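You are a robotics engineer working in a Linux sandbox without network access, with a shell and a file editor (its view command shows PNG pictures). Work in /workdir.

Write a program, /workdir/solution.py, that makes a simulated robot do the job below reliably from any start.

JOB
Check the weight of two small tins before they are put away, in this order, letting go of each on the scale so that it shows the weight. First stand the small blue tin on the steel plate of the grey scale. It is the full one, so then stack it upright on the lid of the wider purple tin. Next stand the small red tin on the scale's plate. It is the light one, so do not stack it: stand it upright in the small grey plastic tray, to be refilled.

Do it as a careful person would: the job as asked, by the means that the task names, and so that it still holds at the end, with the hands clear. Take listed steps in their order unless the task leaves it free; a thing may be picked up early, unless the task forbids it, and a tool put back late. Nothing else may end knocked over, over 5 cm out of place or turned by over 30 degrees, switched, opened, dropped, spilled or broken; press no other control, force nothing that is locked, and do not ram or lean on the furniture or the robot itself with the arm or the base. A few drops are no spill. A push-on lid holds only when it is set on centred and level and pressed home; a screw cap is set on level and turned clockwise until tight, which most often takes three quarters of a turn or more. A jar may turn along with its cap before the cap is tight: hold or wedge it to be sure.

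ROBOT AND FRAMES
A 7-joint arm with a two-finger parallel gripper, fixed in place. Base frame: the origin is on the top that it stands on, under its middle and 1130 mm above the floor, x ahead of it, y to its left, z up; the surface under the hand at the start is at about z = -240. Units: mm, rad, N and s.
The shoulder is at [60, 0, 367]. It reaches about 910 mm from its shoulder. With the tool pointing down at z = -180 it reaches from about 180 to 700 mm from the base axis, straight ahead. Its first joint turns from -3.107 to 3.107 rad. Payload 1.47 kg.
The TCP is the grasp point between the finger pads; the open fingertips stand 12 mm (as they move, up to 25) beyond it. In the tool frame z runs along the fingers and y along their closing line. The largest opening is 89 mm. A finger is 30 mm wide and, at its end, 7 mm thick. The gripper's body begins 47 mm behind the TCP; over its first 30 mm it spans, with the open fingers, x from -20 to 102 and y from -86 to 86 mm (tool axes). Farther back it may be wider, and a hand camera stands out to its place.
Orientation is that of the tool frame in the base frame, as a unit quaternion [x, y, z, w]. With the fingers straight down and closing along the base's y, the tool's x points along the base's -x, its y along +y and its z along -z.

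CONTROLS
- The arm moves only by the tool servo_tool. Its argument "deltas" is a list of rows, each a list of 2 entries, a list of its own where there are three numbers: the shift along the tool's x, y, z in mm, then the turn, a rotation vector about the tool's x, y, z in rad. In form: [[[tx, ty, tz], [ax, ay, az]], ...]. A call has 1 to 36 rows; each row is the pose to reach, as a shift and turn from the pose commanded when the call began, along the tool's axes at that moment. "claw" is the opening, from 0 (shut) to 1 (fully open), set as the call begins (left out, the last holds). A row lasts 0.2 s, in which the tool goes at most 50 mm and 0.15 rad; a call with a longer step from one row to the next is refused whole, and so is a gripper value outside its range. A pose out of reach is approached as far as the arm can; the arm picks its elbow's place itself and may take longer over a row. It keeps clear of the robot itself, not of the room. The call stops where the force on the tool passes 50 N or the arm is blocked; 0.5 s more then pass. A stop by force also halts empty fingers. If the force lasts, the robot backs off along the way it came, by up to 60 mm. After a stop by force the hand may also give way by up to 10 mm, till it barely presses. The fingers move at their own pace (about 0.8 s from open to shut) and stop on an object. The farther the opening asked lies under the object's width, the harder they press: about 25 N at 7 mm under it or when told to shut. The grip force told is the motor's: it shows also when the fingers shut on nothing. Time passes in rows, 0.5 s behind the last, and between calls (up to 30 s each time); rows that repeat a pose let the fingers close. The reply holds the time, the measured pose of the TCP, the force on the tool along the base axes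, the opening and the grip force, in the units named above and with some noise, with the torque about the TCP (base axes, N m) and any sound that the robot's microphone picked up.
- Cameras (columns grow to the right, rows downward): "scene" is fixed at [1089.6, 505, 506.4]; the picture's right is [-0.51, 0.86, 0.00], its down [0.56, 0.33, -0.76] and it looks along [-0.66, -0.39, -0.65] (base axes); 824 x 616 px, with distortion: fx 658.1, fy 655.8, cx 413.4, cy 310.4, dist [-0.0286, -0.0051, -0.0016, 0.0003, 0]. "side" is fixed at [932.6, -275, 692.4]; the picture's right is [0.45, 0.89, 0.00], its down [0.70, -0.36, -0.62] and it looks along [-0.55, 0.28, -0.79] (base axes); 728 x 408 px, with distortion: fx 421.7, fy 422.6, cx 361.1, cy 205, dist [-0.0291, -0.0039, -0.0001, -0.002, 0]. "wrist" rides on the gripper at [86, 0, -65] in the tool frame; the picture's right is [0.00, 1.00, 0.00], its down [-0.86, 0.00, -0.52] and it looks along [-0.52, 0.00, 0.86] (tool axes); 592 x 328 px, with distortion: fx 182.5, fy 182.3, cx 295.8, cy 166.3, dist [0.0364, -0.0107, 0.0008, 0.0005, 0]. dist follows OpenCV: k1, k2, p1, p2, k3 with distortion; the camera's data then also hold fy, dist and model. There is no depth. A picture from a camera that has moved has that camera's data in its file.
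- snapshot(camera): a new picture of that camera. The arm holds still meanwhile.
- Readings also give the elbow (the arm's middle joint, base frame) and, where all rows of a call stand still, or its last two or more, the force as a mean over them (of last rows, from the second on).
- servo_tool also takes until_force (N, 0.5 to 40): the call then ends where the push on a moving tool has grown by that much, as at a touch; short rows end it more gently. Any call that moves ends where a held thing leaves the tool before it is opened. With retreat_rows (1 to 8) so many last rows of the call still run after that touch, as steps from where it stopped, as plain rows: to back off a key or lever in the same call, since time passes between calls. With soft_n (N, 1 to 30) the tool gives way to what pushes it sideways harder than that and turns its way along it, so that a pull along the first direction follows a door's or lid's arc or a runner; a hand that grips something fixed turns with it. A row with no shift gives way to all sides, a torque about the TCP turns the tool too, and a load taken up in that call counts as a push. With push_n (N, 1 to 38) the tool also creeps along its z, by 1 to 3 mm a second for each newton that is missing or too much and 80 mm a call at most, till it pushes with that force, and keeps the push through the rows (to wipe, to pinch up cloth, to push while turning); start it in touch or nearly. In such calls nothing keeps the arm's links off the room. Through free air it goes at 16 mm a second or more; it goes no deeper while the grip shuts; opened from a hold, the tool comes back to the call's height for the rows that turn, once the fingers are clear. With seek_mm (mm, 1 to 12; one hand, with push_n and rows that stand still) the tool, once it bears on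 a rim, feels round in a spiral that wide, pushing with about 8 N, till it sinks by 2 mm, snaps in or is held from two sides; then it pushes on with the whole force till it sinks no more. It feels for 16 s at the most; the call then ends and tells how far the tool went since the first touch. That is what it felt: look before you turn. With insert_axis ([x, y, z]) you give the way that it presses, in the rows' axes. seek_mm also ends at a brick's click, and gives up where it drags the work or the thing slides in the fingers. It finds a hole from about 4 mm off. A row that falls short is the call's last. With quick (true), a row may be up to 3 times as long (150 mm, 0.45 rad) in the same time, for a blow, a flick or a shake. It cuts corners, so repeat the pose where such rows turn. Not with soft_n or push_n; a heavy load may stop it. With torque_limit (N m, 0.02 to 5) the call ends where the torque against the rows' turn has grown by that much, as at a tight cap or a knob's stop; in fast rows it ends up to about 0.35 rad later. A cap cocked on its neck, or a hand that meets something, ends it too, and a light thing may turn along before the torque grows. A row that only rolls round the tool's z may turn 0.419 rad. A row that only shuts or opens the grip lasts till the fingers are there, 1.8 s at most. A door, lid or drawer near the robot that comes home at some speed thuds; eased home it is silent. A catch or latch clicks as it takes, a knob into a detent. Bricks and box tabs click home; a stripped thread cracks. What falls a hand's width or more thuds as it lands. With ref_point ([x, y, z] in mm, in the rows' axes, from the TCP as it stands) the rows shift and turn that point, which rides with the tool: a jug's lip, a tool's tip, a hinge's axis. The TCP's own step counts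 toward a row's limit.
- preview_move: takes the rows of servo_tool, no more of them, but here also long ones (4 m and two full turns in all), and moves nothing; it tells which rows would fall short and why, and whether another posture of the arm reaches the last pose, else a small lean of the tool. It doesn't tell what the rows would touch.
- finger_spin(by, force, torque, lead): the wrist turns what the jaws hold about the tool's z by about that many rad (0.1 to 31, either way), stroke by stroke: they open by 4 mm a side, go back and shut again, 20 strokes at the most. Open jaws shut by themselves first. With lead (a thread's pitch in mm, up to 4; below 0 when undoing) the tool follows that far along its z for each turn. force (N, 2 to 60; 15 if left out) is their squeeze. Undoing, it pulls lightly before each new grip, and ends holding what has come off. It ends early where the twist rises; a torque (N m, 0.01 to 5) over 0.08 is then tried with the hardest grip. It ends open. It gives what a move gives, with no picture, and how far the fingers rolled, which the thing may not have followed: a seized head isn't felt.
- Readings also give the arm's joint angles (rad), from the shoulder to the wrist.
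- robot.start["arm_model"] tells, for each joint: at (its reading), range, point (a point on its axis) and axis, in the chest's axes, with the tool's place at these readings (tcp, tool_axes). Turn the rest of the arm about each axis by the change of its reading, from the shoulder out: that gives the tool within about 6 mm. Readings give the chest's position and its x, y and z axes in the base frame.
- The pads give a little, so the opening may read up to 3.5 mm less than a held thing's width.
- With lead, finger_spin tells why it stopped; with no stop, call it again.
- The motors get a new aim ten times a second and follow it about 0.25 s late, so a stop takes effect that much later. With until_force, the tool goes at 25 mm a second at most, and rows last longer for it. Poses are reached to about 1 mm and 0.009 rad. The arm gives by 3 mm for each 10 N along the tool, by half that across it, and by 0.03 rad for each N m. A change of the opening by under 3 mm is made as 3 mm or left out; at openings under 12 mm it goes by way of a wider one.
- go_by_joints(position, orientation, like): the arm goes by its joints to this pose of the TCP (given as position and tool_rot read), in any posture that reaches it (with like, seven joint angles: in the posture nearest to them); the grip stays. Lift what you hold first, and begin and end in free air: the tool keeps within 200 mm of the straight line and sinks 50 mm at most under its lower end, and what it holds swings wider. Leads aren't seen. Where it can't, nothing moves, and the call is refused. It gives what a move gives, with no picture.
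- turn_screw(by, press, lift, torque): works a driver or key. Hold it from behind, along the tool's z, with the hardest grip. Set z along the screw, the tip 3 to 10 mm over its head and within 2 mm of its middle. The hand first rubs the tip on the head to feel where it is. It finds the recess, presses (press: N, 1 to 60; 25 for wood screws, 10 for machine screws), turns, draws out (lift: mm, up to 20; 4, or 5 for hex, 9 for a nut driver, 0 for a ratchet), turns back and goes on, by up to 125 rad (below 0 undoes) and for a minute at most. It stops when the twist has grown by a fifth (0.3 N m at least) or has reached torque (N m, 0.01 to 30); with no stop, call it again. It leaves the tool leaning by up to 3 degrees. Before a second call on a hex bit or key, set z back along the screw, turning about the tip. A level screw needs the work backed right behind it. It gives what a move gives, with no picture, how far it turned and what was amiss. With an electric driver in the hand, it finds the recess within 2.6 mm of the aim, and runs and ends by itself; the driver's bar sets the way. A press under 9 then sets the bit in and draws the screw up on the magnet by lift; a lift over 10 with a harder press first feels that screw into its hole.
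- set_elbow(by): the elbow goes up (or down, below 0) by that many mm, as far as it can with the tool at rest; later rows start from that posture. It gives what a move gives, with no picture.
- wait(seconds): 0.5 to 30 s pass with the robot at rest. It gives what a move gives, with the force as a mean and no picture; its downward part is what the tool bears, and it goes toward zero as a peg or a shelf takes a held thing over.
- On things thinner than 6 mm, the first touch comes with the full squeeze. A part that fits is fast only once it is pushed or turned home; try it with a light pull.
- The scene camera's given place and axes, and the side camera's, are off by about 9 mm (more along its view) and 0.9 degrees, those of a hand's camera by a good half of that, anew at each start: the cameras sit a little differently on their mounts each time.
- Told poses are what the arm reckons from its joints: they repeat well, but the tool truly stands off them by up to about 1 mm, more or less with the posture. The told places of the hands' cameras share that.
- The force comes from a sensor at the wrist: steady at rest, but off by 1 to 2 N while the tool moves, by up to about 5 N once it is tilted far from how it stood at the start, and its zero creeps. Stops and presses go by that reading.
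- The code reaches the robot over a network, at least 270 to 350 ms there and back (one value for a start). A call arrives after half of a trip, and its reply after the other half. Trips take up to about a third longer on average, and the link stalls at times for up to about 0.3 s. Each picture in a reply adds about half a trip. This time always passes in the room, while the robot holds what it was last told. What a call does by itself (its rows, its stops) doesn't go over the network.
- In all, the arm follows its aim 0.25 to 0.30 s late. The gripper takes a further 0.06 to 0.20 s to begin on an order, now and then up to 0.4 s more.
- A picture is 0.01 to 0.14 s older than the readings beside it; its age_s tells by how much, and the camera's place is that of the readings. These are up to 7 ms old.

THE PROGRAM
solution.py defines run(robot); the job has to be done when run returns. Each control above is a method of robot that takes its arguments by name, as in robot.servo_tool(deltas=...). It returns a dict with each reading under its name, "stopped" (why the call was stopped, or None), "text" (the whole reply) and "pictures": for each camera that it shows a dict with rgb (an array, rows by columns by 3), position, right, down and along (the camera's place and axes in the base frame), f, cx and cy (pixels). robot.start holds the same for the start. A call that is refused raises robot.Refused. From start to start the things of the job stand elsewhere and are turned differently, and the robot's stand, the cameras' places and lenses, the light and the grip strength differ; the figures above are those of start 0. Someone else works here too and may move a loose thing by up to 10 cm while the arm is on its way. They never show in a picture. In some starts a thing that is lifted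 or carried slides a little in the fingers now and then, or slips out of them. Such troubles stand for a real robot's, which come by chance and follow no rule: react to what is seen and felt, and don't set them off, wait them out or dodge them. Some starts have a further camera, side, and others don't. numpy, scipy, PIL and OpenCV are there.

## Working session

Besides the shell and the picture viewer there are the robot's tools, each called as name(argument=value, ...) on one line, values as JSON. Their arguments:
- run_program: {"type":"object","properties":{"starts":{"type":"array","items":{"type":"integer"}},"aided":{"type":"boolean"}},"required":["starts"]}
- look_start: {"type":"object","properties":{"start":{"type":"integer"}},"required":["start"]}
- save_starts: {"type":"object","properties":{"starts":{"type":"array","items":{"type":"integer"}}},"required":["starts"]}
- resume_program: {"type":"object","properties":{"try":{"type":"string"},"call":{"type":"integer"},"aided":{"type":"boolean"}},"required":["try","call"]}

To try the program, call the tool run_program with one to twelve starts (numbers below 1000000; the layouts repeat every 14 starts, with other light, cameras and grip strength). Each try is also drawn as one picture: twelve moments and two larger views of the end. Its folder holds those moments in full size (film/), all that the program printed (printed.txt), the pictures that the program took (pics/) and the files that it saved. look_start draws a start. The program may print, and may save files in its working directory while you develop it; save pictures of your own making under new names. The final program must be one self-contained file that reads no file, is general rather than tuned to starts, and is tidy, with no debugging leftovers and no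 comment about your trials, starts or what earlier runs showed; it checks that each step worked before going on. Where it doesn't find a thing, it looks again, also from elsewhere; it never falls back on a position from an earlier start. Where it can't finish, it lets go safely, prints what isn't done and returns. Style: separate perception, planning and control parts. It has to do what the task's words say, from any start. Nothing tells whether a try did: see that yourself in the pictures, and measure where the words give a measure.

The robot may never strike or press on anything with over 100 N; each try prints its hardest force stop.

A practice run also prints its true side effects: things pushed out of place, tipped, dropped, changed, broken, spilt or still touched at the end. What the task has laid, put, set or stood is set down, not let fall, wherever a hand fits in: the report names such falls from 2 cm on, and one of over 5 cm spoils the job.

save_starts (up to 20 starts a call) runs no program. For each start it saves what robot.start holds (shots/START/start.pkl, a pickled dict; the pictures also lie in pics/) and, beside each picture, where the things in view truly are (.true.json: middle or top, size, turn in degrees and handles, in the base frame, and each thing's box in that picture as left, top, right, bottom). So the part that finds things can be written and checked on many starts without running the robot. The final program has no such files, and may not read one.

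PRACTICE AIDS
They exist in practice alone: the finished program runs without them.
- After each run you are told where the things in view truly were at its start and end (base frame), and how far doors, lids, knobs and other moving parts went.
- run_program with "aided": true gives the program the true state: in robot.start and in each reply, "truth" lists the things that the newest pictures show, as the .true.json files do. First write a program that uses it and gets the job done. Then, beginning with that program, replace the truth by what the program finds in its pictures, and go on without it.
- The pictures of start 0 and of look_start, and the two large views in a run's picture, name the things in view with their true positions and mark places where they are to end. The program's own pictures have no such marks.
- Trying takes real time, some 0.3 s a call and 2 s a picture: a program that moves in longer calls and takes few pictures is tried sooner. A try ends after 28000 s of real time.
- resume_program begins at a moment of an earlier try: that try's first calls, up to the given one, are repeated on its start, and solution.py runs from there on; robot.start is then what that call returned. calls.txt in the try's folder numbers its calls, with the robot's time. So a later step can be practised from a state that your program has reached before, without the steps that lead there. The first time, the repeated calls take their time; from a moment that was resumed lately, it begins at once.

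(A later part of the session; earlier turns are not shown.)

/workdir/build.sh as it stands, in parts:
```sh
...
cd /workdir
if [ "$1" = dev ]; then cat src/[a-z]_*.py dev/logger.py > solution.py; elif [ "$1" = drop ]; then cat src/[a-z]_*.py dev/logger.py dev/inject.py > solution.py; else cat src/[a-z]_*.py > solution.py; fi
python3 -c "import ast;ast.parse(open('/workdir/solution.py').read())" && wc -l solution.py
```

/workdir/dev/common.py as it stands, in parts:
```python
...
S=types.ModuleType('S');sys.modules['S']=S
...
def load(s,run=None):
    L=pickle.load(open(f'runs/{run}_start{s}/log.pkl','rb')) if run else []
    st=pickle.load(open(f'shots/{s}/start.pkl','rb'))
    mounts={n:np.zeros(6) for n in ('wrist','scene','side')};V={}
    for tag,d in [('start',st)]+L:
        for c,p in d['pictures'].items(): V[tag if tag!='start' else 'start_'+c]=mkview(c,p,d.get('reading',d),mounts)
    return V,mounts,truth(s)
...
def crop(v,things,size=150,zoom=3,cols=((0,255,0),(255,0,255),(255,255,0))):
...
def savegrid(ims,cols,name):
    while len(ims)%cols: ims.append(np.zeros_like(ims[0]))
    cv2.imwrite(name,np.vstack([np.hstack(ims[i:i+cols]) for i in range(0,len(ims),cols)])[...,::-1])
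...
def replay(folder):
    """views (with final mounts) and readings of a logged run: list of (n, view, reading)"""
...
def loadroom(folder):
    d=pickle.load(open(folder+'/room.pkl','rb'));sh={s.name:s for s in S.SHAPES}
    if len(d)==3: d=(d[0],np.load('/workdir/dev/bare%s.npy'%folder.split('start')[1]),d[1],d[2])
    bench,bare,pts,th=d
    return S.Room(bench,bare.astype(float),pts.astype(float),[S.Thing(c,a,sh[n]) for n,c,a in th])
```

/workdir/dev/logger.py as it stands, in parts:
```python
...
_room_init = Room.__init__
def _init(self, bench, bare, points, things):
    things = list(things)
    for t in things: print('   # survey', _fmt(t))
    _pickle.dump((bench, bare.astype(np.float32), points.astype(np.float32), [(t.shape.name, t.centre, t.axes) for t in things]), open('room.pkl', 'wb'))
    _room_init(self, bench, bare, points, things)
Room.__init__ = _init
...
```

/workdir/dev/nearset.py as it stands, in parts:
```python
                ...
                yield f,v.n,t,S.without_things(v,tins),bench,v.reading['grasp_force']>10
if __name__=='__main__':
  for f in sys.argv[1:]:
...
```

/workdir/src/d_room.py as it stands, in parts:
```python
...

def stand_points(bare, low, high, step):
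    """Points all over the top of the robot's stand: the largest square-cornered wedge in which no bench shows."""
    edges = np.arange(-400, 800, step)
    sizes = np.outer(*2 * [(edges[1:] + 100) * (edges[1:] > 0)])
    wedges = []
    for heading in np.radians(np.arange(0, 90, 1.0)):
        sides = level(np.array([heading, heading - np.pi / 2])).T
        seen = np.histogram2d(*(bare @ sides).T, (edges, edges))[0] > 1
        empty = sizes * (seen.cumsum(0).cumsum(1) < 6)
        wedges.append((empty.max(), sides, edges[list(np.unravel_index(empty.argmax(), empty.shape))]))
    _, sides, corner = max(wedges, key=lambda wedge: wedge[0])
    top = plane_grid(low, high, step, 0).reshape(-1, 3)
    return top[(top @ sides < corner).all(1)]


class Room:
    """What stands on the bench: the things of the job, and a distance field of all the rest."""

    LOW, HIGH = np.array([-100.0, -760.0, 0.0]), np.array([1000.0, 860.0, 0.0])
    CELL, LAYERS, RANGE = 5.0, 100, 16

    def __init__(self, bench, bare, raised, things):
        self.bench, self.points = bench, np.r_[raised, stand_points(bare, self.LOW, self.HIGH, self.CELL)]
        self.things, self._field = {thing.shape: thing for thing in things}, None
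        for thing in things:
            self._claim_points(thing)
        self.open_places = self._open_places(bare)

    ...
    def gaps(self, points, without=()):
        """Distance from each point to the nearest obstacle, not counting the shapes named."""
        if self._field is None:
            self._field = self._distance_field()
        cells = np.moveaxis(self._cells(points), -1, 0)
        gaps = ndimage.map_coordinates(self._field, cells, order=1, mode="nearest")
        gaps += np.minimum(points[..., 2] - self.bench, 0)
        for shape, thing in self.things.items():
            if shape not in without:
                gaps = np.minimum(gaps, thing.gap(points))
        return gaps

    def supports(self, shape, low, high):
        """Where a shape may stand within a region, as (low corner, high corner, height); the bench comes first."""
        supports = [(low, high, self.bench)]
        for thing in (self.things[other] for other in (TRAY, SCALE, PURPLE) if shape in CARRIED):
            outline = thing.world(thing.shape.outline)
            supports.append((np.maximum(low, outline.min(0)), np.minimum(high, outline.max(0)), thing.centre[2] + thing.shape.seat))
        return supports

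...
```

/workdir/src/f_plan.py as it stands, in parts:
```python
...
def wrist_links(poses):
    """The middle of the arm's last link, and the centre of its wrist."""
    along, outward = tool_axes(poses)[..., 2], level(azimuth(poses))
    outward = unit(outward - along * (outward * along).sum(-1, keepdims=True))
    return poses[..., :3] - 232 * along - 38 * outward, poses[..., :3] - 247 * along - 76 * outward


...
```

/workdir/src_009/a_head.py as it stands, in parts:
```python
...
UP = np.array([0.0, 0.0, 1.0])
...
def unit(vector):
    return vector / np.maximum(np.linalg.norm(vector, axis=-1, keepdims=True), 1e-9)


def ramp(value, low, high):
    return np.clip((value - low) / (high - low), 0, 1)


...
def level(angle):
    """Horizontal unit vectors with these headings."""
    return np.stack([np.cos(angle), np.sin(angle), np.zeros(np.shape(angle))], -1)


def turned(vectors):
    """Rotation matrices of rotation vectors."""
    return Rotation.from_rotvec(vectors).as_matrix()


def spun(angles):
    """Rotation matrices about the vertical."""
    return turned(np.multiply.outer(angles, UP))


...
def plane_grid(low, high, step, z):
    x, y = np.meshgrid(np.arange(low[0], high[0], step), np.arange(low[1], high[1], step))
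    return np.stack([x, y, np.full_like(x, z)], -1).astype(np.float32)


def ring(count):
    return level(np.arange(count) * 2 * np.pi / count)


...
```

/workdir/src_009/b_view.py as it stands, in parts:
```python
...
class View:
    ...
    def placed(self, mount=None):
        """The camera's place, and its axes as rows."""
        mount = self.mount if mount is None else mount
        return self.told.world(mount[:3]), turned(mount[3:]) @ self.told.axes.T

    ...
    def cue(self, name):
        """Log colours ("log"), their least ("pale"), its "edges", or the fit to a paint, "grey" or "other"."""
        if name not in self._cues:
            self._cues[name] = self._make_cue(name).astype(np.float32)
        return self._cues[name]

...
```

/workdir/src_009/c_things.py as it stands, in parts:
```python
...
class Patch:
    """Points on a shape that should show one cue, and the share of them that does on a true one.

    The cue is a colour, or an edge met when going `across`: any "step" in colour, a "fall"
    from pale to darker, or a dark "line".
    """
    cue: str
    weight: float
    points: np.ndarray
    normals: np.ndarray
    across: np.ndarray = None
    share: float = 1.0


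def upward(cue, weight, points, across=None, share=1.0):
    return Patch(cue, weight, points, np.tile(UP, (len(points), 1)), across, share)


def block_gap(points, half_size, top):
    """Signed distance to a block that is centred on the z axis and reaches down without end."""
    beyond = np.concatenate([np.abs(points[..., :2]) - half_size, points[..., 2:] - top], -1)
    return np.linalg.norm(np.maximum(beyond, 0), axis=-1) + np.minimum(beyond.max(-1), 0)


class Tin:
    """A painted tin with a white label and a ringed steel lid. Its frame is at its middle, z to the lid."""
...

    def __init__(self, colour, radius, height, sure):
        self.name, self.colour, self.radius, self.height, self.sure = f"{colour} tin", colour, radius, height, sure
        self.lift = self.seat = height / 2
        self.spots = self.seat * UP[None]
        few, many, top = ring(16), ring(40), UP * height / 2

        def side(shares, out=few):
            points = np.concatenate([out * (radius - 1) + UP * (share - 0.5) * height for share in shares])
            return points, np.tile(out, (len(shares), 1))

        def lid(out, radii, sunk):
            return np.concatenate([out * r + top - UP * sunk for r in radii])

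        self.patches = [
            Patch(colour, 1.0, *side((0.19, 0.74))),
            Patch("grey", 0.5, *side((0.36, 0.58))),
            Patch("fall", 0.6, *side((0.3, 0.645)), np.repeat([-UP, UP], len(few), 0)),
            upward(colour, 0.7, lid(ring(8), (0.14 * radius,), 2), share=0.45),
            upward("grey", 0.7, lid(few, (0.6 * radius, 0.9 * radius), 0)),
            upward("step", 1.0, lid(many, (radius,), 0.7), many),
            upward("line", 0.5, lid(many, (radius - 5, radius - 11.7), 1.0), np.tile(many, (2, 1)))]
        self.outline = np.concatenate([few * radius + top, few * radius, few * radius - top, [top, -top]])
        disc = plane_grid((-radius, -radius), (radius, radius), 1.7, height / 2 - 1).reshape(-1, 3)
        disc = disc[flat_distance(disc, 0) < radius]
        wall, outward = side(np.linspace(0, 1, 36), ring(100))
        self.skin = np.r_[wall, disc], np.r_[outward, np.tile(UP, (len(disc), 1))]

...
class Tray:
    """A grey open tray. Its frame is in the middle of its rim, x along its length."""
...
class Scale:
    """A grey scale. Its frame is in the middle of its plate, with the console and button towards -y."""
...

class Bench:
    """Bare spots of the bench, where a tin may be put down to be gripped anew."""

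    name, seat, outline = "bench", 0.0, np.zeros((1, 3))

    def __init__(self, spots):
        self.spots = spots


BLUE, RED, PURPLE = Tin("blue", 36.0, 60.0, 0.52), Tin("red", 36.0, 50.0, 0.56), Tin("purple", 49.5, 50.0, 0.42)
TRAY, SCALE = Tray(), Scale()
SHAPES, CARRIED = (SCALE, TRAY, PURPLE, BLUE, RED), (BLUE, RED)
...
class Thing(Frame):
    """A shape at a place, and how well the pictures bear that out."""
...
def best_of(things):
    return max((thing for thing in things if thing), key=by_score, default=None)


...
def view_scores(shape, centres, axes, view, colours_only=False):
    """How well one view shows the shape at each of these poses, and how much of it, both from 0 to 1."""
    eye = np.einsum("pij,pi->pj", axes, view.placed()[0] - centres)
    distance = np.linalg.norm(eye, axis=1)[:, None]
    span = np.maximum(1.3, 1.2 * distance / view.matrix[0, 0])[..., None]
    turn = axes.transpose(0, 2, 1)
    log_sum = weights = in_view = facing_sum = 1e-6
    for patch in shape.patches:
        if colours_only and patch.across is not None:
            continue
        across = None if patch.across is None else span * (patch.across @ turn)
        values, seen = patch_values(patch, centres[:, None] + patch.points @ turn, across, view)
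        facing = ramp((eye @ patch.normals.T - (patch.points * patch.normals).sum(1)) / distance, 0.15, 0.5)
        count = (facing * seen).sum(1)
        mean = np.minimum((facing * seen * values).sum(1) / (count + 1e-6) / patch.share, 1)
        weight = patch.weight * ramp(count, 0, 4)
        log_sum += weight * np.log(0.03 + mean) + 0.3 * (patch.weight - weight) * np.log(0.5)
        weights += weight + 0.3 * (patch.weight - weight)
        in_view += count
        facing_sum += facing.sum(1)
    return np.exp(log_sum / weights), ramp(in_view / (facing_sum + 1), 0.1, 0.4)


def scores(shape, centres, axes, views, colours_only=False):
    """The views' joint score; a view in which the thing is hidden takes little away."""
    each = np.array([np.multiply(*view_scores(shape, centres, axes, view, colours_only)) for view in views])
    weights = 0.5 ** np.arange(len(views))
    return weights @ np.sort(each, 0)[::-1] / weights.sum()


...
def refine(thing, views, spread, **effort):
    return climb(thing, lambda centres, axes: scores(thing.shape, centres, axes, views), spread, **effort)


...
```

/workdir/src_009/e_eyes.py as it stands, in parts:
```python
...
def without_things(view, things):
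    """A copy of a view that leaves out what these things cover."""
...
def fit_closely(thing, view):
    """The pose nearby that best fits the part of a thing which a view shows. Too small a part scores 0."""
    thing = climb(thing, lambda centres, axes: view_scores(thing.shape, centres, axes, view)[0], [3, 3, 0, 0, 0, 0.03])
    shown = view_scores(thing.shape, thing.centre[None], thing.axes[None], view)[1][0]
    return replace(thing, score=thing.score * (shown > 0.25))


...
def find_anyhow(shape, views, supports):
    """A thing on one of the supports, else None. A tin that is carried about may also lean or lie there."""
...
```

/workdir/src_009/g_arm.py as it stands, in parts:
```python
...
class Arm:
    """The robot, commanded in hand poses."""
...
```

View /workdir/pics/v1.png

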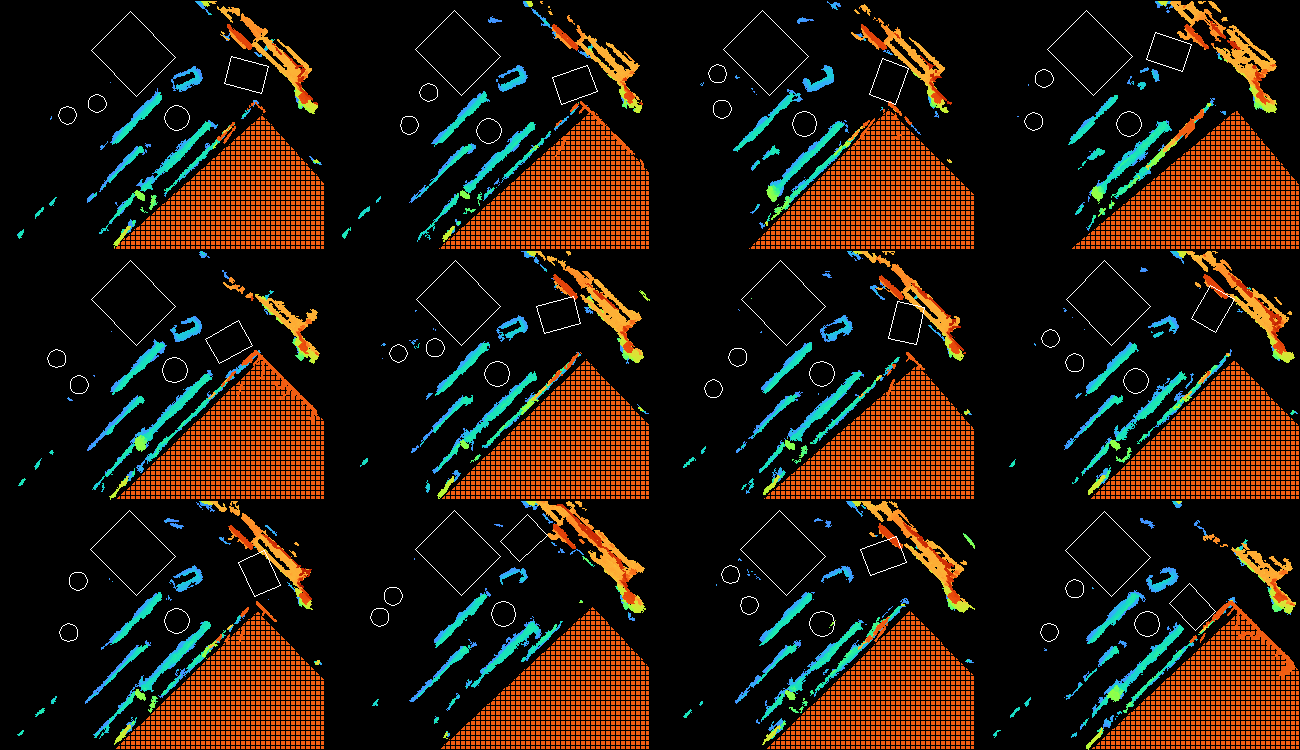

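```bash
cd /workdir && cat > dev/b3.py <<'E'
from common import *
def fk(m,q):
    R=np.eye(3);t=np.zeros(3);pts=[]
    for p,a,at,x in zip(m['point'],m['axis'],m['at'],q):
        p=R@np.array(p)+t;a=R@np.array(a);pts.append(p)
        r=S.turned(a/np.linalg.norm(a)*(x-at));R=r@R;t=r@(t-p)+p
    return np.array(pts+[R@np.array(m['tcp'])+t])+[0,0,367]
for a in sys.argv[1:]:
    f,ns=a.split(':');log,_=pickle.load(open(f'runs/{f}/log.pkl','rb'));m=log[0][2]['arm_model']
    d=pickle.load(open(f'runs/{f}/room.pkl','rb'));top=d[2][np.abs(d[2][:,2])<10];uv=lambda p:np.stack([(p[...,0]+p[...,1])/2**.5,(p[...,1]-p[...,0])/2**.5,p[...,2]],-1)
    t=uv(top);t=t[(t[:,0]<230)&(t[:,1]>-600)];print(f,'top pts u,v pct',np.percentile(t[:,0],[50,90,98]) if len(t) else '',np.percentile(t[:,1],[2,10]) if len(t) else '')
    for n in map(int,ns.split(',')):
        r=log[n][2];P=fk(m,r['joint angles']);p=S.Arm(types.SimpleNamespace(start=r)).pose
        print(' ',n,'q',np.round(r['joint angles'],2),'elbow',uv(P[3]).round(),'wrist',uv(P[5]).round(),'model',uv(S.wrist_links(p)[1]).round(),'tcp',uv(P[7]).round())
E
python dev/b3.py 009_start1:200 009_start2:125,132,134,148 009_start3:112,118,120 009_start4:92 009_start12:107,109,111,119
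```

```text
009_start1 top pts u,v pct [131.52 150.73 152.51] [-548.84 -545.92]
  200 q [ 0.1   1.79 -0.2   1.44  0.29 -0.87  0.29] elbow [ 248. -225.  253.] wrist [ 243. -308.  -88.] model [ 245. -305.  -89.] tcp [ 362. -511. -195.]
009_start2 top pts u,v pct [ 74.69 147.59 152.61] [-551.61 -550.51]
  125 q [ 0.76  1.61 -0.29  2.44  0.   -1.46  0.52] elbow [333. -65. 306.] wrist [ 109. -139.   47.] model [121. -97.  41.] tcp [ 301. -192. -117.]
  132 q [ 1.    1.82 -0.7   2.19 -0.07 -1.18  1.27] elbow [317. -16. 256.] wrist [ 174. -260.   48.] model [ 190. -178.   16.] tcp [ 345. -318. -137.]
  134 q [ 0.88  1.82 -0.68  2.23  0.   -1.22  1.26] elbow [319. -49. 257.] wrist [ 134. -268.   54.] model [ 164. -191.   20.] tcp [ 301. -359. -121.]
  148 q [ 0.86  1.77 -0.69  2.27 -0.03 -1.24  1.23] elbow [324. -55. 270.] wrist [ 133. -268.   66.] model [ 164. -192.   33.] tcp [ 303. -359. -107.]
009_start3 top pts u,v pct [175.36 190.37 199.19] [-504.23 -502.26]
  112 q [ 0.67  1.48 -0.22  2.39 -0.04 -1.31  0.35] elbow [335. -89. 343.] wrist [ 157. -133.   43.] model [ 165. -104.   41.] tcp [ 351. -187. -118.]
  118 q [ 0.99  1.8  -0.7   2.2   0.03 -1.22  1.23] elbow [320. -19. 262.] wrist [ 176. -262.   53.] model [ 198. -184.   18.] tcp [ 363. -337. -109.]
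  120 q [ 0.99  1.76 -0.71  2.23  0.   -1.22  1.22] elbow [324. -19. 273.] wrist [ 177. -261.   64.] model [ 198. -184.   30.] tcp [ 364. -336.  -97.]
009_start4 top pts u,v pct [198.13 204.   207.33] [-436.25 -423.25]
  92 q [ 0.13  1.41  0.17  2.13  0.08 -0.89 -0.28] elbow [ 284. -217.  364.] wrist [ 268. -134.   23.] model [ 257. -151.   22.] tcp [ 422. -233. -160.]
009_start12 top pts u,v pct [148.18 152.06 153.87] [-534.48 -522.62]
  107 q [-0.13  1.34  0.02  2.2  -0.02 -0.98 -0.05] elbow [ 224. -278.  384.] wrist [ 192. -225.   39.] model [ 190. -226.   39.] tcp [ 320. -377. -126.]
  109 q [-0.13  1.35  0.03  2.26 -0.01 -1.25 -0.04] elbow [ 225. -277.  379.] wrist [ 178. -203.   39.] model [ 176. -205.   39.] tcp [ 322. -379.  -83.]
  111 q [-0.13  1.36  0.03  2.28 -0.01 -1.35 -0.04] elbow [ 225. -278.  376.] wrist [ 173. -195.   39.] model [ 170. -196.   38.] tcp [ 322. -378.  -66.]
  119 q [-0.12  1.32  0.02  2.32 -0.01 -1.35 -0.03] elbow [ 226. -276.  387.] wrist [ 172. -196.   50.] model [ 170. -198.   50.] tcp [ 321. -379.  -56.]
```

```bash
cd /workdir && cat > dev/b4.py <<'E'
from common import *
def fit(bare,k,op,tol,step=5.):
    edges=np.arange(-400,800,step);sizes=np.outer(*2*[(edges[1:]+100)*(edges[1:]>0)]);W=[]
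    for h in np.radians(np.arange(0,90,1.)):
        sides=S.level(np.array([h,h-np.pi/2])).T
        seen=np.uint8(np.histogram2d(*(bare@sides).T,(edges,edges))[0]>k)
        if op: seen=cv2.morphologyEx(seen,cv2.MORPH_OPEN,np.ones((op,op)))
        e=sizes*(seen.cumsum(0).cumsum(1)<tol)
        W.append((e.max(),np.degrees(h),edges[1:][list(np.unravel_index(e.argmax(),e.shape))]))
    return max(W,key=lambda w:w[0])[1:]
for f in sys.argv[1:]:
    bare=pickle.load(open(f'runs/{f}/room.pkl','rb'))[1].astype(float)
    print('%-12s'%f,*['| %2.0f %3.0f %3.0f'%(h,*c) for h,c in (fit(bare,*a) for a in ((1,0,6),(4,0,10),(1,3,10),(2,3,10),(0,4,10),(1,3,25),(1,4,20)))])
E
python dev/b4.py 009_start{1,2,3,4,10,12} 008_start{0,3,6,7,8,9,11}
```

```text
009_start1   | 42 125 530 | 43 140 540 | 26 135 535 | 11 105 795 |  7  80 795 | 14  75 795 | 11 125 795
009_start2   | 42 125 560 | 43 135 560 | 43 130 565 |  9 105 795 | 42 135 565 | 42 135 565 | 13 105 795
009_start3   | 45 180 485 | 12 135 795 | 11 130 795 | 12 135 795 | 11 135 795 | 11 135 795 | 11 140 795
009_start4   | 40 160 535 | 16 115 795 | 13 135 795 | 12 140 795 | 12 140 795 | 13 140 795 | 12 150 795
009_start10  | 44 125 555 | 43 140 560 | 15 100 795 | 14 115 795 | 15 105 795 | 12 115 795 | 12 130 795
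009_start12  | 44 125 545 | 36 160 535 | 12 105 795 | 11 115 795 | 31 185 540 | 12 110 795 | 12 115 795
008_start0   | 41 120 545 | 44 135 545 | 42 140 535 | 24 150 535 | 43 140 535 | 34 170 535 | 27 185 540
008_start3   | 43 175 485 | 11 130 795 | 11 130 795 | 11 135 795 | 11 130 795 | 11 135 795 | 11 145 795
008_start6   | 44 130 540 | 43 135 545 | 42 140 535 | 32 190 560 | 37 145 565 | 13 105 795 | 30 205 560
008_start7   | 44 130 530 | 33 155 545 | 31 160 550 | 33 180 545 | 32 155 555 | 10 100 795 | 11 125 795
008_start8   | 43 125 570 | 36 160 585 | 18 100 795 | 18 125 795 | 16  95 795 | 18 110 795 | 16 155 795
008_start9   | 44 125 540 | 37 160 530 | 41 135 550 | 29 190 555 | 37 145 565 | 34 175 560 | 29 195 565
008_start11  | 43 120 560 | 42 130 610 | 24 145 625 | 33 175 610 | 12 110 795 | 24 150 630 | 12 125 795
```

```bash
cd /workdir && sed -i "s/    bare=pickle.load.*/    d=pickle.load(open(f'runs\/{f}\/room.pkl','rb'));bare=np.r_[d[1],d[2][d[2][:,2]<-40]].astype(float)/; s/for a in ((1,0,6).*/for a in ((1,0,6),(2,0,15),(4,0,10),(4,0,20),(8,0,10),(1,2,20),(1,3,20)))])/" dev/b4.py && python dev/b4.py 009_start{1,2,3,4,10,12} 008_start{0,3,6,7,8,9,11}
```

```text
009_start1   | 43 125 530 | 43 130 540 | 44 135 545 | 44 135 545 | 43 135 545 | 43 135 550 | 43 130 545
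009_start2   | 42 125 560 | 43 130 565 | 43 130 565 | 43 135 565 | 43 135 565 | 42 135 570 | 42 135 560
009_start3   | 45 180 485 | 44 185 485 | 44 185 490 | 14 105 795 | 15 110 795 | 13  95 795 | 13 110 795
009_start4   | 40 160 535 | 38 170 545 | 39 175 545 | 17 110 795 | 15 130 795 | 39 180 555 | 13 115 795
009_start10  | 44 125 555 | 44 130 560 | 44 135 565 | 44 135 575 | 42 130 595 | 43 135 565 | 43 135 560
009_start12  | 44 125 545 | 44 130 550 | 44 135 540 | 44 135 550 | 44 135 550 | 43 135 555 | 43 130 550
008_start0   | 41 120 545 | 44 135 540 | 44 135 545 | 43 135 550 | 44 140 550 | 44 140 550 | 44 135 545
008_start3   | 43 175 485 | 44 180 490 | 44 185 490 | 15 100 795 | 13 105 795 | 44 185 495 | 12 110 795
008_start6   | 44 130 540 | 44 135 540 | 44 135 545 | 43 135 545 | 43 135 555 | 44 140 550 | 44 135 545
008_start7   | 44 130 530 | 44 135 535 | 44 135 545 | 43 135 550 | 44 140 550 | 44 140 545 | 44 135 545
008_start8   | 43 125 570 | 43 135 575 | 43 140 575 | 36 160 585 | 26 140 795 | 42 140 580 | 18 110 795
008_start9   | 44 125 540 | 44 135 540 | 44 135 545 | 44 135 550 | 44 140 545 | 44 140 545 | 44 135 545
008_start11  | 43 120 560 | 41 115 610 | 42 125 610 | 43 130 610 | 43 130 620 | 40 120 615 | 41 120 610
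```

```bash
cd /workdir && python - <<'E'
def sub(f,a,b,n=1):
    s=open(f).read();assert s.count(a)>=1,(f,a);s=s.replace(a,b) if n==0 else s.replace(a,b,n);open(f,'w').write(s)
s=open('src/d_room.py').read()
i=s.index('def stand_points');j=s.index('class Room:')
s=s[:i]+'''def find_stand(views, points):
    """The robot's stand: the largest square-cornered wedge round the base that is empty of low points, fitted to its edges."""
    low, edges = points[points[:, 2] < -40], np.arange(-400, 620, 5.0)
    sizes, wedges = np.outer(*2 * [np.maximum(edges[1:], 0)]), []
    for axes in spun(np.radians(np.arange(-90, 0))):
        seen = np.histogram2d(*(low @ axes[:, :2]).T, (edges, edges))[0] > 2
        empty = sizes * (seen.cumsum(0).cumsum(1) < 15)
        corner = edges[1:][list(np.unravel_index(empty.argmax(), empty.shape))]
        wedges.append(Thing(axes[:, :2] @ (corner + 10), axes, STAND, empty.max()))
    return refine(best_of(wedges), views, [16, 16, 0, 0, 0, 0.025], count=1500)


'''+s[j:]
s=s.replace("np.r_[raised, stand_points(bare, self.LOW, self.HIGH, self.CELL)]","raised")
open('src/d_room.py','w').write(s)
sub('src/c_things.py','''class Bench:''','''class Stand:
    """The block on which the robot stands. Its frame is at the corner of its top, which lies towards -x and -y."""

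    def __init__(self):
        outward = np.repeat(np.eye(3)[:2], (12, 20), 0)
        along = np.r_[np.linspace(5, 250, 12), np.linspace(5, 420, 20)]
        self.patches = [upward("step", 1.0, -along[:, None] * outward[:, [1, 0, 2]], outward)]

    def gap(self, local):
        return block_gap(local + [1000, 1000, 0], [1000, 1000], 0)


class Bench:''')
sub('src/c_things.py','TRAY, SCALE = Tray(), Scale()','TRAY, SCALE, STAND = Tray(), Scale(), Stand()')
E
cat > dev/b5.py <<'E'
from common import *
for f in sys.argv[1:]:
    d=pickle.load(open(f'runs/{f}/room.pkl','rb'));V=[v for v in replay('runs/'+f) if 0<v.n<27]
    t=time.time();s=S.find_stand(V,np.r_[d[1],d[2]].astype(float));c=s.centre
    print('%-12s'%f,'u %.0f v %.0f hd %.1f s %.2f  %.1fs'%((c[0]+c[1])/2**.5,(c[1]-c[0])/2**.5,np.degrees(np.arctan2(s.axes[1,0],s.axes[0,0])),s.score,time.time()-t))
E
python dev/b5.py 009_start{1,2,3,4,10,12} 008_start{0,3,6,7,8,9,11} 006_start{0,3,6,7,8,11}
```

```text
009_start1   u 151 v -548 hd -44.8 s 0.65  2.9s
009_start2   u 152 v -548 hd -44.7 s 0.67  3.0s
009_start3   u 200 v -501 hd -45.0 s 0.63  3.1s
009_start4   u 122 v -572 hd -50.2 s 0.34  3.1s
009_start10  u 150 v -550 hd -45.0 s 0.65  3.0s
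009_start12  u 150 v -550 hd -44.9 s 0.63  3.1s
008_start0   u 150 v -550 hd -44.8 s 0.64  2.8s
008_start3   u 201 v -502 hd -45.0 s 0.63  3.2s
008_start6   u 151 v -550 hd -44.7 s 0.59  2.9s
008_start7   u 150 v -551 hd -44.8 s 0.64  2.7s
008_start8   u 152 v -615 hd -44.6 s 0.58  2.6s
008_start9   u 152 v -550 hd -44.6 s 0.61  2.8s
008_start11  u 150 v -548 hd -44.6 s 0.63  3.0sTraceback (most recent call last):
  File "/workdir/dev/b5.py", line 3, in <module>
    d=pickle.load(open(f'runs/{f}/room.pkl','rb'));V=[v for v in replay('runs/'+f) if 0<v.n<27]
                  ~~~~^^^^^^^^^^^^^^^^^^^^^^^^^^^
FileNotFoundError: [Errno 2] No such file or directory: 'runs/006_start0/room.pkl'
```

```bash
cd /workdir && python - <<'E'
s=open('src/d_room.py').read()
i=s.index('def find_stand');j=s.index('class Room:')
s=s[:i]+'''def find_stand(views, points):
    """The robot's stand. Its edges are sought near the largest wedges round the base that hold no low points."""
    low, edges = points[points[:, 2] < -40], np.arange(-400, 620, 5.0)
    sizes, found = np.outer(*2 * [np.maximum(edges[1:], 0)]), []
    nearby = plane_grid((-90, -9), (30, 42), 3, 0).reshape(-1, 3)
    for axes in spun(np.radians(np.arange(-90, 0))):
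        seen = np.histogram2d(*(low @ axes[:, :2]).T, (edges, edges))[0] > 2
        empty = sizes * (seen.cumsum(0).cumsum(1) < 15)
        corners = (nearby + [*edges[1:][list(np.unravel_index(empty.argmax(), empty.shape))], 0]) @ axes.T
        values = scores(STAND, corners, np.tile(axes, (len(corners), 1, 1)), views)
        found.append(Thing(corners[values.argmax()], axes, STAND, values.max()))
    return refine(best_of(found), views, [2, 2, 0, 0, 0, 0.01])


'''+s[j:]
open('src/d_room.py','w').write(s)
E
python dev/b5.py 009_start{1,2,3,4,10,12} 008_start{0,3,6,7,8,9,11} 007_start{0,9}; cat dev/u8.py; ls runs/*/room.pkl
```

```text
009_start1   u 151 v -548 hd -44.8 s 0.65  9.9s
009_start2   u 152 v -548 hd -44.7 s 0.67  9.4s
009_start3   u 200 v -501 hd -45.1 s 0.63  9.9s
009_start4   u 202 v -501 hd -45.1 s 0.65  8.9s
009_start10  u 150 v -551 hd -45.1 s 0.65  9.3s
009_start12  u 150 v -550 hd -44.9 s 0.63  9.6s
008_start0   u 150 v -550 hd -44.8 s 0.64  8.8s
008_start3   u 201 v -502 hd -45.0 s 0.63  8.8s
008_start6   u 151 v -550 hd -44.7 s 0.59  9.7s
008_start7   u 150 v -551 hd -44.8 s 0.64  8.7s
008_start8   u 151 v -550 hd -44.8 s 0.61  8.4s
008_start9   u 152 v -550 hd -44.7 s 0.61  8.8s
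008_start11  u 150 v -548 hd -44.6 s 0.63  9.1s
from common import *
# offline planning test on logged rooms
def fmt(x): return '%s turn %.0f lean %.0f' % (x[:3].round(0), np.degrees(S.turn_of(x)), np.degrees(x[4]))
for f in sys.argv[1:]:
    room=loadroom('runs/'+f);P=S.Planner(room)
    now=S.polar_pose(0,550,170,0,.3);print('==',f,len(room.points),len(room.open_places))
    for sh,tg in S.STEPS:
        t=time.time();tin=room.things[sh]
        g,stop=P.grasp(tin,tg,now);held=tin.within(S.hand_frame(g));t1=time.time()
        tt=P.site(stop,tin);r=P.release(held,tt,g);t2=time.time()
        a=P.hover(g,tin.foot,held);b=P.hover(r,tt.top,held)
        vp=P.viewpoint(b,tg,73,held)
        p=P.path(a,vp,73,held);t3=time.time()
        c=held.carried_by(S.hand_frame(r)).centre
        print(sh.name[:4],tt.shape.name[:5],fmt(g),'d%.0f'%(tin.top-g[2]),'t%.2f'%P._tightness(g,89,[sh]),'->',fmt(r),'t%.2f'%P._tightness(r,89,[sh]),'off',tt.local(c)[:2].round(),'back %.0f'%S.flat_distance(vp,b),'vias',len(p)-3,'rise %.0f'%(p[0][2]-max(a[2],b[2])),'(%.1f %.1f %.1f)'%(t1-t,t2-t1,t3-t2))
        room.note(S.Thing(c,np.eye(3),sh));now=b
runs/007_start0/room.pkl
runs/007_start9/room.pkl
runs/008_start0/room.pkl
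runs/008_start11/room.pkl
runs/008_start3/room.pkl
runs/008_start6/room.pkl
runs/008_start7/room.pkl
runs/008_start8/room.pkl
runs/008_start9/room.pkl
runs/009_start1/room.pkl
runs/009_start10/room.pkl
runs/009_start12/room.pkl
runs/009_start2/room.pkl
runs/009_start3/room.pkl
runs/009_start4/room.pklTraceback (most recent call last):
    return a.ndim
           ^^^^^^
AttributeError: 'list' object has no attribute 'ndim'

During handling of the above exception, another exception occurred:

Traceback (most recent call last):
  File "/workdir/dev/b5.py", line 4, in <module>
    t=time.time();s=S.find_stand(V,np.r_[d[1],d[2]].astype(float));c=s.centre
                                   ~~~~~^^^^^^^^^^^
ValueError: setting an array element with a sequence. The requested array has an inhomogeneous shape after 2 dimensions. The detected shape was (5, 3) + inhomogeneous part.
```

```bash
cd /workdir && grep -n '"edges"' src/*.py; cat > dev/mkset.py <<'E'
from common import *
# list the searches and close looks of the drop runs, with truth
for f in sys.argv[1:]:
    lines=open(f'runs/{f}/printed.txt').read().split('\n');snaps=[];T={}
    for l in lines:
        w=l.split()
        if len(w)==3 and w[1]=='snap': snaps.append(int(w[0]))
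        elif w[:1]==['TRUTH']: T[w[1]]=' '.join(w[2:])
        elif '# find_anyhow' in l:
            c=[x for x in ('blue','red') if x in l]
            print(f,snaps[-6:],l.split('s ',1)[1][:75],'|',T.get(c[0]) if c else (T.get('blue'),T.get('red')))
E
python dev/mkset.py 009_start{1,2,3,4,10,12} 008_start{6,7,9} | cut -c1-210
```

```text
src/b_view.py:61:        """Log colours ("log"), their least ("pale"), its "edges", or the fit to a paint, "grey" or "other"."""
src/b_view.py:71:        if name == "edges":
009_start1 [40, 42, 44, 46, 47, 48] blue tin c=[ 545.1  310.8 -209.2] ax=[0. 0. 1.] hd=0 s=0.73 | ((547.0, 311.0, -210.0), 0) -168.0
009_start1 [75, 77, 79, 81, 82, 83] blue tin c=[ 547.4  129.3 -178.6] ax=[-0.51 -0.56  0.66] hd=-17 s=0.75 | ((550.0, 129.0, -179.0), 45) 161.0
009_start1 [111, 113, 115, 117, 118, 119] red tin c=[ 528.8  298.4 -214.2] ax=[0. 0. 1.] hd=0 s=0.74 | ((531.0, 299.0, -215.0), 0) -162.0
009_start1 [148, 150, 152, 154, 155, 156] red tin c=[ 601.3 -255.9 -198.2] ax=[-0.04 -1.    0.01] hd=-2 s=0.80 | ((603.0, -254.0, -199.0), 90) 177.0
009_start1 [223, 225, 227, 229, 230, 231] None | ('((435.0, 31.0, -160.0), 0) 130.0', '((596.0, -249.0, -210.0), 0) -166.0')
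009_start1 [243, 247, 249, 251, 252, 253] None | ('((435.0, 31.0, -160.0), 0) 130.0', '((596.0, -249.0, -210.0), 0) -166.0')
009_start2 [42, 44, 46, 48, 49, 50] blue tin c=[ 530.3  318.5 -202.5] ax=[-0.7   0.71  0.01] hd=44 s=0.81 | ((533.0, 314.0, -203.0), 90) -135.0
009_start2 [58, 60, 62, 64, 65, 66] blue tin c=[ 530.6  317.3 -202. ] ax=[-0.71  0.7  -0.01] hd=46 s=0.80 | ((533.0, 314.0, -203.0), 90) -135.0
009_start2 [109, 111, 113, 115, 116, 117] blue tin c=[ 524.5  143.5 -180.3] ax=[0.37 0.52 0.77] hd=-5 s=0.79 | ((525.0, 143.0, -181.0), 39) 119.0
009_start3 [42, 44, 46, 48, 49, 50] blue tin c=[ 485.5  398.9 -210.7] ax=[0. 0. 1.] hd=0 s=0.71 | ((485.0, 400.0, -210.0), 0) 2.0
009_start3 [61, 63, 65, 67, 68, 69] blue tin c=[ 487.9  399.8 -210.7] ax=[0. 0. 1.] hd=0 s=0.71 | ((488.0, 400.0, -210.0), 0) -3.0
009_start3 [97, 99, 101, 103, 104, 105] blue tin c=[ 464.3  154.3 -187.2] ax=[0.65 0.41 0.64] hd=-25 s=0.72 | ((464.0, 155.0, -187.0), 48) 0.0
009_start4 [40, 42, 44, 46, 47, 48] blue tin c=[ 469.4  459.1 -211.9] ax=[0. 0. 1.] hd=0 s=0.75 | ((471.0, 458.0, -210.0), 0) -97.0
009_start4 [75, 77, 79, 81, 82, 83] blue tin c=[ 461.2  132.5 -211.9] ax=[0. 0. 1.] hd=0 s=0.74 | ((462.0, 132.0, -210.0), 0) -83.0
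009_start4 [102, 104, 106, 108, 109, 110] blue tin c=[ 461.2  132.5 -211.9] ax=[0. 0. 1.] hd=0 s=0.74 | ((462.0, 132.0, -210.0), 0) -83.0
009_start4 [234, 236, 238, 240, 241, 242] blue tin c=[ 461.   132.3 -211.9] ax=[0. 0. 1.] hd=0 s=0.74 | ((462.0, 132.0, -210.0), 0) -83.0
009_start10 [42, 44, 46, 48, 49, 50] blue tin c=[ 554.4  345.3 -212. ] ax=[0. 0. 1.] hd=0 s=0.74 | ((554.0, 346.0, -210.0), 0) -136.0
009_start10 [79, 81, 83, 85, 86, 87] blue tin c=[ 462.6  100.2 -183.8] ax=[ 0.49  0.37 -0.79] hd=1 s=0.80 | ((461.0, 101.0, -182.0), 37) -140.0
009_start10 [101, 103, 105, 107, 108, 109] blue tin c=[ 468.8  251.6 -204.4] ax=[-0.85 -0.52 -0.  ] hd=-59 s=0.80 | ((471.0, 255.0, -203.0), 90) 121.0
009_start10 [148, 150, 152, 154, 155, 156] red tin c=[ 401.8  396.  -217. ] ax=[0. 0. 1.] hd=0 s=0.75 | ((402.0, 397.0, -215.0), 0) 130.0
009_start10 [183, 185, 187, 189, 190, 191] red tin c=[ 654.9  -15.2 -203.9] ax=[ 0.86  0.51 -0.01] hd=135 s=0.80 | ((653.0, -16.0, -203.0), 90) 121.0
009_start10 [216, 218, 220, 222, 223, 224] red tin c=[ 663.4  -38.5 -204.6] ax=[-1.    0.05 -0.05] hd=-105 s=0.80 | ((663.0, -38.0, -203.0), 90) 86.0
009_start10 [241, 243, 245, 247, 248, 249] None | ('((407.0, 30.0, -160.0), 0) -177.0', '((669.0, -41.0, -215.0), 180) -137.0')
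009_start10 [261, 263, 265, 267, 268, 269] red tin c=[ 417.6   15.7 -221.7] ax=[ 0.07 -0.12 -0.99] hd=-3 s=0.61 | ((669.0, -41.0, -215.0), 180) -137.0
009_start12 [38, 40, 42, 44, 45, 46] blue tin c=[ 516.   300.9 -208.7] ax=[0. 0. 1.] hd=0 s=0.75 | ((517.0, 302.0, -210.0), 0) -66.0
009_start12 [80, 82, 84, 86, 87, 88] blue tin c=[ 292.6  110.4 -201.2] ax=[-0.95  0.32  0.02] hd=63 s=0.78 | ((296.0, 109.0, -204.0), 90) 72.0
008_start6 [39, 41, 43, 45, 46, 47] blue tin c=[ 471.4  302.  -210.3] ax=[0. 0. 1.] hd=0 s=0.66 | ((470.0, 302.0, -210.0), 0) 139.0
008_start6 [59, 61, 63, 65, 66, 67] blue tin c=[ 471.5  303.5 -210.3] ax=[0. 0. 1.] hd=0 s=0.71 | ((471.0, 304.0, -210.0), 0) 139.0
008_start6 [80, 82, 84, 86, 87, 88] blue tin c=[ 479.5  315.5 -210.3] ax=[0. 0. 1.] hd=0 s=0.71 | ((479.0, 316.0, -210.0), 0) 141.0
008_start6 [133, 135, 137, 139, 140, 141] red tin c=[ 568.2  389.3 -215.3] ax=[0. 0. 1.] hd=0 s=0.69 | ((568.0, 390.0, -215.0), 0) 142.0
008_start7 [73, 75, 77, 79, 80, 81] red tin c=[ 576.1  356.8 -215.8] ax=[0. 0. 1.] hd=0 s=0.75 | ((576.0, 357.0, -215.0), 0) -95.0
008_start7 [114, 116, 118, 120, 121, 122] red tin c=[ 610.8 -276.1 -200.3] ax=[ 0.07 -0.38  0.92] hd=5 s=0.74 | ((609.0, -276.0, -198.0), 25) -155.0
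```

```bash
cd /workdir && python - <<'E'
def sub(f,a,b,n=1):
    s=open(f).read();assert s.count(a)>=1,(f,a);s=s.replace(a,b) if n==0 else s.replace(a,b,n);open(f,'w').write(s)
f='src/b_view.py'
sub(f,'''"""Log colours ("log"), their least ("pale"), its "edges", or the fit to a paint, "grey" or "other"."""''','''"""Log colours ("log"), their least ("pale"), or the fit to a paint, to "plain", "grey" or "other"."""''')
sub(f,'''        if name == "edges":
            slope = np.hypot(*np.gradient(self.cue("pale")))
            return cv2.GaussianBlur(slope / (slope + 0.08), (0, 0), 1.2)
''','''        if name == "plain":
            return ramp(cv2.GaussianBlur(np.hypot(*np.gradient(self.cue("pale"))), (0, 0), 1.2), 0.08, 0.02)
''')
f='src/c_things.py'
sub(f,'''    from pale to darker, or a dark "line".
    """''','''    from pale to darker, or a dark "line". A `shiny` patch mirrors the bench unless it faces up.
    """''')
sub(f,'''    share: float = 1.0

''','''    share: float = 1.0
    shiny: bool = False

''')
s=open(f).read()
i=s.index('    def __init__(self, colour, radius, height, sure):');j=s.index('        self.outline = np.concatenate([few * radius + top')
s=s[:i]+'''    def __init__(self, colour, radius, height, sure, dark=False):
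        self.name, self.colour, self.radius, self.height, self.sure = f"{colour} tin", colour, radius, height, sure
        self.lift = self.seat = height / 2
        self.spots = self.seat * UP[None]
        few, many, top = ring(16), ring(40), UP * height / 2

        def side(shares, out=few):
            points = np.concatenate([out * (radius - 1) + UP * (share - 0.5) * height for share in shares])
            return points, np.tile(out, (len(shares), 1))

        def end(out, radii, sunk, ends=(1,)):
            points = np.concatenate([out * r + (top - UP * sunk) * way for r in radii for way in ends])
            return points, np.sign(points * UP)

        self.patches = [
            Patch(colour, 0.15 if dark else 1.0, *side((0.19, 0.74))),
            Patch("grey", 0.5, *side((0.36, 0.58))),
            Patch("fall", 0.6, *side((0.3, 0.645)), np.repeat([-UP, UP], len(few), 0)),
            Patch(colour, 1.0 if dark else 0.7, *end(ring(8), (0.14 * radius,), 2), share=0.45),
            Patch("line", 0.5, *end(many, (radius - 5, radius - 11.7), 1.0), np.tile(many, (2, 1))),
            Patch("plain", 0.7, *end(few, (0.25 * radius, 0.7 * radius), 0, (-1,))),
            Patch("grey", 0.7, *end(few, (0.6 * radius, 0.9 * radius), 0, (1, -1)), shiny=True),
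            Patch("step", 1.0, *end(many, (radius,), 0.7, (1, -1)), np.tile(many, (2, 1)))]
'''+s[j:]
open(f,'w').write(s)
sub(f,'''        count = (facing * seen).sum(1)
''','''        if patch.shiny:
            facing *= ramp(axes[:, 2] @ patch.normals.T, 0.6, 0.9)
        count = (facing * seen).sum(1)
''')
sub(f,'Tin("purple", 49.5, 50.0, 0.42)','Tin("purple", 49.5, 50.0, 0.42, dark=True)')
f='src/d_room.py'
sub(f,'def __init__(self, bench, bare, raised, things):\n        self.bench, self.points = bench, raised','def __init__(self, bench, bare, raised, stand, things):\n        self.bench, self.points, self.stand = bench, raised, stand')
sub(f,'''        gaps += np.minimum(points[..., 2] - self.bench, 0)
''','''        gaps = np.minimum(gaps + np.minimum(points[..., 2] - self.bench, 0), self.stand.gap(points))
''')
sub('dev/common.py','return S.Room(bench,bare.astype(float),pts.astype(float),[','u,v=(200,-500) if int(folder.split("start")[1])%14 in (3,4) else (150,-550)\n    stand=S.Thing(np.array([u-v,u+v,0])/2**.5,S.spun(-np.pi/4),S.STAND)\n    return S.Room(bench,bare.astype(float),pts.astype(float),stand,[')
sub('dev/logger.py','def _init(self, bench, bare, points, things):','def _init(self, bench, bare, points, stand, things):\n    print("   # stand", stand.centre.round(), "%.2f" % stand.score)')
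sub('dev/logger.py','_room_init(self, bench, bare, points, things)','_room_init(self, bench, bare, points, stand, things)')
E
cat > dev/fallset.py <<'E'
from common import *
B,R=S.BLUE,S.RED
CASES=[('009_start1',75,B,(547.4,129.3,-178.6),(-.51,-.56,.66)),('009_start1',148,R,(601.3,-255.9,-198.2),(-.04,-1,.01)),
('009_start2',42,B,(530.3,318.5,-202.5),(-.7,.71,0)),('009_start2',58,B,(530.6,317.3,-202),(-.7,.71,0)),('009_start2',109,B,(524.5,143.5,-180.3),(.37,.52,.77)),
('009_start3',97,B,(464.3,154.3,-187.2),(.65,.41,.64)),('009_start10',79,B,(462.6,100.2,-183.8),(-.49,-.37,.79)),('009_start10',101,B,(468.8,251.6,-204.4),(-.85,-.52,0)),
('009_start10',183,R,(654.9,-15.2,-203.9),(.86,.51,0)),('009_start10',216,R,(663.4,-38.5,-204.6),(1,-.05,0)),('009_start10',241,R,(669,-41,-217),(0,0,-1)),
('009_start12',80,B,(292.6,110.4,-201.2),(-.95,.32,0)),('008_start7',114,R,(610.8,-276.1,-200.3),(.07,-.38,.92)),
('009_start1',40,B,(545.1,310.8,-209.2),(0,0,1)),('009_start10',148,R,(401.8,396,-217),(0,0,1)),('008_start6',39,B,(471.4,302,-210.3),(0,0,1)),('008_start6',133,R,(568.2,389.3,-215.3),(0,0,1))]
def axes_of(a):
    a=S.unit(np.array(a,float));x=S.unit(np.cross(a,[.3,.9,.1]));return np.stack([x,np.cross(a,x),a],1)
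def sets():
    cache={}
    for f,n,sh,c,a in CASES:
        if f not in cache: cache={f:(replay('runs/'+f),loadroom('runs/'+f))}
        V,room=cache[f];i=[v.n for v in V].index(n)
        yield f,n,S.Thing(np.array(c,float),axes_of(a),sh),V[i:i+6],V[i+6],room
if __name__=='__main__':
  for f,n,t,V,close,room in sets():
    sp=[3,3,5,.1,.1,.1];a=S.refine(t,V,sp,rounds=14);b=S.refine(S.replace(t,axes=t.axes*[1,-1,-1]),V,sp,rounds=14)
    out='%-12s %3d tilt %3.0f true %.2f flip %.2f | close %.2f'%(f,n,np.degrees(t.tilt),a.score,b.score,S.fit_closely(a,close).score)
    if len(sys.argv)>1:
        t0=time.time();lo,hi=t.centre-[170,230,0],t.centre+[230,170,0];sup=room.supports(t.shape,lo,hi);t.shape.sure,keep=0,t.shape.sure
        x=S.find_anyhow(t.shape,V,sup);dt=time.time()-t0
        y=S.find_anyhow(t.shape,[S.without_things(v,[a]) for v in V],sup);t.shape.sure=keep
        out+=' | found %.2f err %.1f ang %.0f %.0fs | false %s'%(x.score,np.linalg.norm(x.centre-a.centre),np.degrees(np.arccos(min(1,x.axes[:,2]@a.axes[:,2]))),dt,y and '%.2f tilt %.0f'%(y.score,np.degrees(y.tilt)))
    print(out,flush=True)
E
python dev/fallset.py
```

```text
009_start1    75 tilt  49 true 0.73 flip 0.71 | close 0.58
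009_start1   148 tilt  89 true 0.78 flip 0.74 | close 0.72
009_start2    42 tilt  90 true 0.78 flip 0.76 | close 0.46
009_start2    58 tilt  90 true 0.78 flip 0.77 | close 0.31
009_start2   109 tilt  40 true 0.77 flip 0.72 | close 0.73
009_start3    97 tilt  50 true 0.71 flip 0.66 | close 0.73
009_start10   79 tilt  38 true 0.74 flip 0.72 | close 0.74
009_start10  101 tilt  90 true 0.77 flip 0.76 | close 0.78
009_start10  183 tilt  90 true 0.78 flip 0.78 | close 0.69
009_start10  216 tilt  90 true 0.77 flip 0.77 | close 0.78
009_start10  241 tilt 180 true 0.76 flip 0.32 | close 0.63
009_start12   80 tilt  90 true 0.81 flip 0.58 | close 0.78
008_start7   114 tilt  23 true 0.73 flip 0.68 | close 0.73
009_start1    40 tilt   0 true 0.73 flip 0.65 | close 0.71
009_start10  148 tilt   0 true 0.74 flip 0.62 | close 0.74
008_start6    39 tilt   0 true 0.67 flip 0.62 | close 0.63
008_start6   133 tilt   0 true 0.69 flip 0.63 | close 0.66
```

```bash
cd /workdir && cat > dev/f2.py <<'E'
from fallset import *
ims=[]
for f,n,t,V,close,room in sets():
    if t.tilt<.1: continue
    sp=[3,3,5,.1,.1,.1];a=S.refine(t,V,sp,rounds=14);b=S.refine(S.replace(t,axes=t.axes*[1,-1,-1]),V,sp,rounds=14)
    row=[]
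    for v in V+[close]:
        (sa,ca),(sb,cb)=[[x[0] for x in S.view_scores(t.shape,p.centre[None],p.axes[None],v)] for p in (a,b)]
        cos=S.unit(v.placed()[0]-a.centre)@a.axes[:,2]
        row.append('%+.1f:%+.2f'%(cos,ca*np.log(sa/sb)))
        if (f,n) in (('009_start2',42),('009_start2',58),('009_start10',183),('009_start10',79)):
            d=np.linalg.norm(v.placed()[0]-a.centre);ims.append(cv2.resize(crop(v,[a],size=int(125*v.matrix[0,0]/d),zoom=4),(180,180),interpolation=cv2.INTER_AREA))
    print('%-12s %3d'%(f,n),*row)
savegrid(ims,7,'pics/v1.png')
E
python dev/f2.py
```

```text
009_start1    75 +0.8:+0.05 +0.6:+0.09 +0.4:+0.07 +0.4:+0.07 +0.4:+0.13 -0.1:-0.00 +0.4:-0.03
009_start1   148 -0.2:+0.02 +0.1:-0.01 -0.1:+0.02 -0.4:-0.06 -0.7:+0.94 -0.9:+0.82 -0.5:+0.70
009_start2    42 -0.3:+0.01 -0.5:+0.69 -0.4:-0.11 -0.1:+0.00 -0.1:+0.00 -0.7:+0.73 +0.6:-0.50
009_start2    58 +0.0:-0.00 -0.3:-0.00 -0.1:+0.00 +0.2:+0.00 -0.0:-0.00 -0.7:+0.65 +0.9:-1.00
009_start2   109 +0.6:+0.07 +0.7:+0.05 +0.9:+0.08 +0.9:+0.13 +1.0:+0.16 +0.5:+0.17 +1.0:+0.27
009_start3    97 +0.7:+0.04 +0.8:+0.08 +0.9:-0.08 +0.9:+0.11 +0.9:+0.16 +0.6:+0.17 +0.9:+0.04
009_start10   79 +0.6:+0.22 +0.4:-0.26 +0.2:-0.00 +0.3:+0.00 +0.5:+0.22 -0.0:+0.03 +0.2:-0.01
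009_start10  101 +0.1:+0.02 -0.2:-0.00 -0.4:+0.51 -0.2:+0.00 -0.0:-0.00 -0.4:+0.63 -0.1:+0.00
009_start10  183 -0.2:+0.00 -0.1:-0.00 +0.2:+0.00 +0.1:-0.00 -0.1:-0.00 +0.3:+0.01 +0.5:-0.05
009_start10  216 -0.1:-0.00 +0.2:-0.00 +0.4:+0.34 +0.2:-0.00 +0.2:-0.00 -0.2:-0.16 -0.0:-0.00
009_start10  241 -1.0:+1.04 -1.0:+0.98 -1.0:+0.80 -1.0:+1.02 -0.9:+0.59 -0.5:+0.65 -0.6:+0.35
009_start12   80 -0.7:+0.74 -0.8:+0.69 -0.8:+0.79 -0.7:+0.67 -0.6:+0.70 +0.1:-0.12 -0.0:-0.15
008_start7   114 +0.9:+0.18 +1.0:+0.13 +1.0:+0.20 +0.9:+0.13 +0.4:+0.20 +0.2:-0.24 +0.6:+0.18
```

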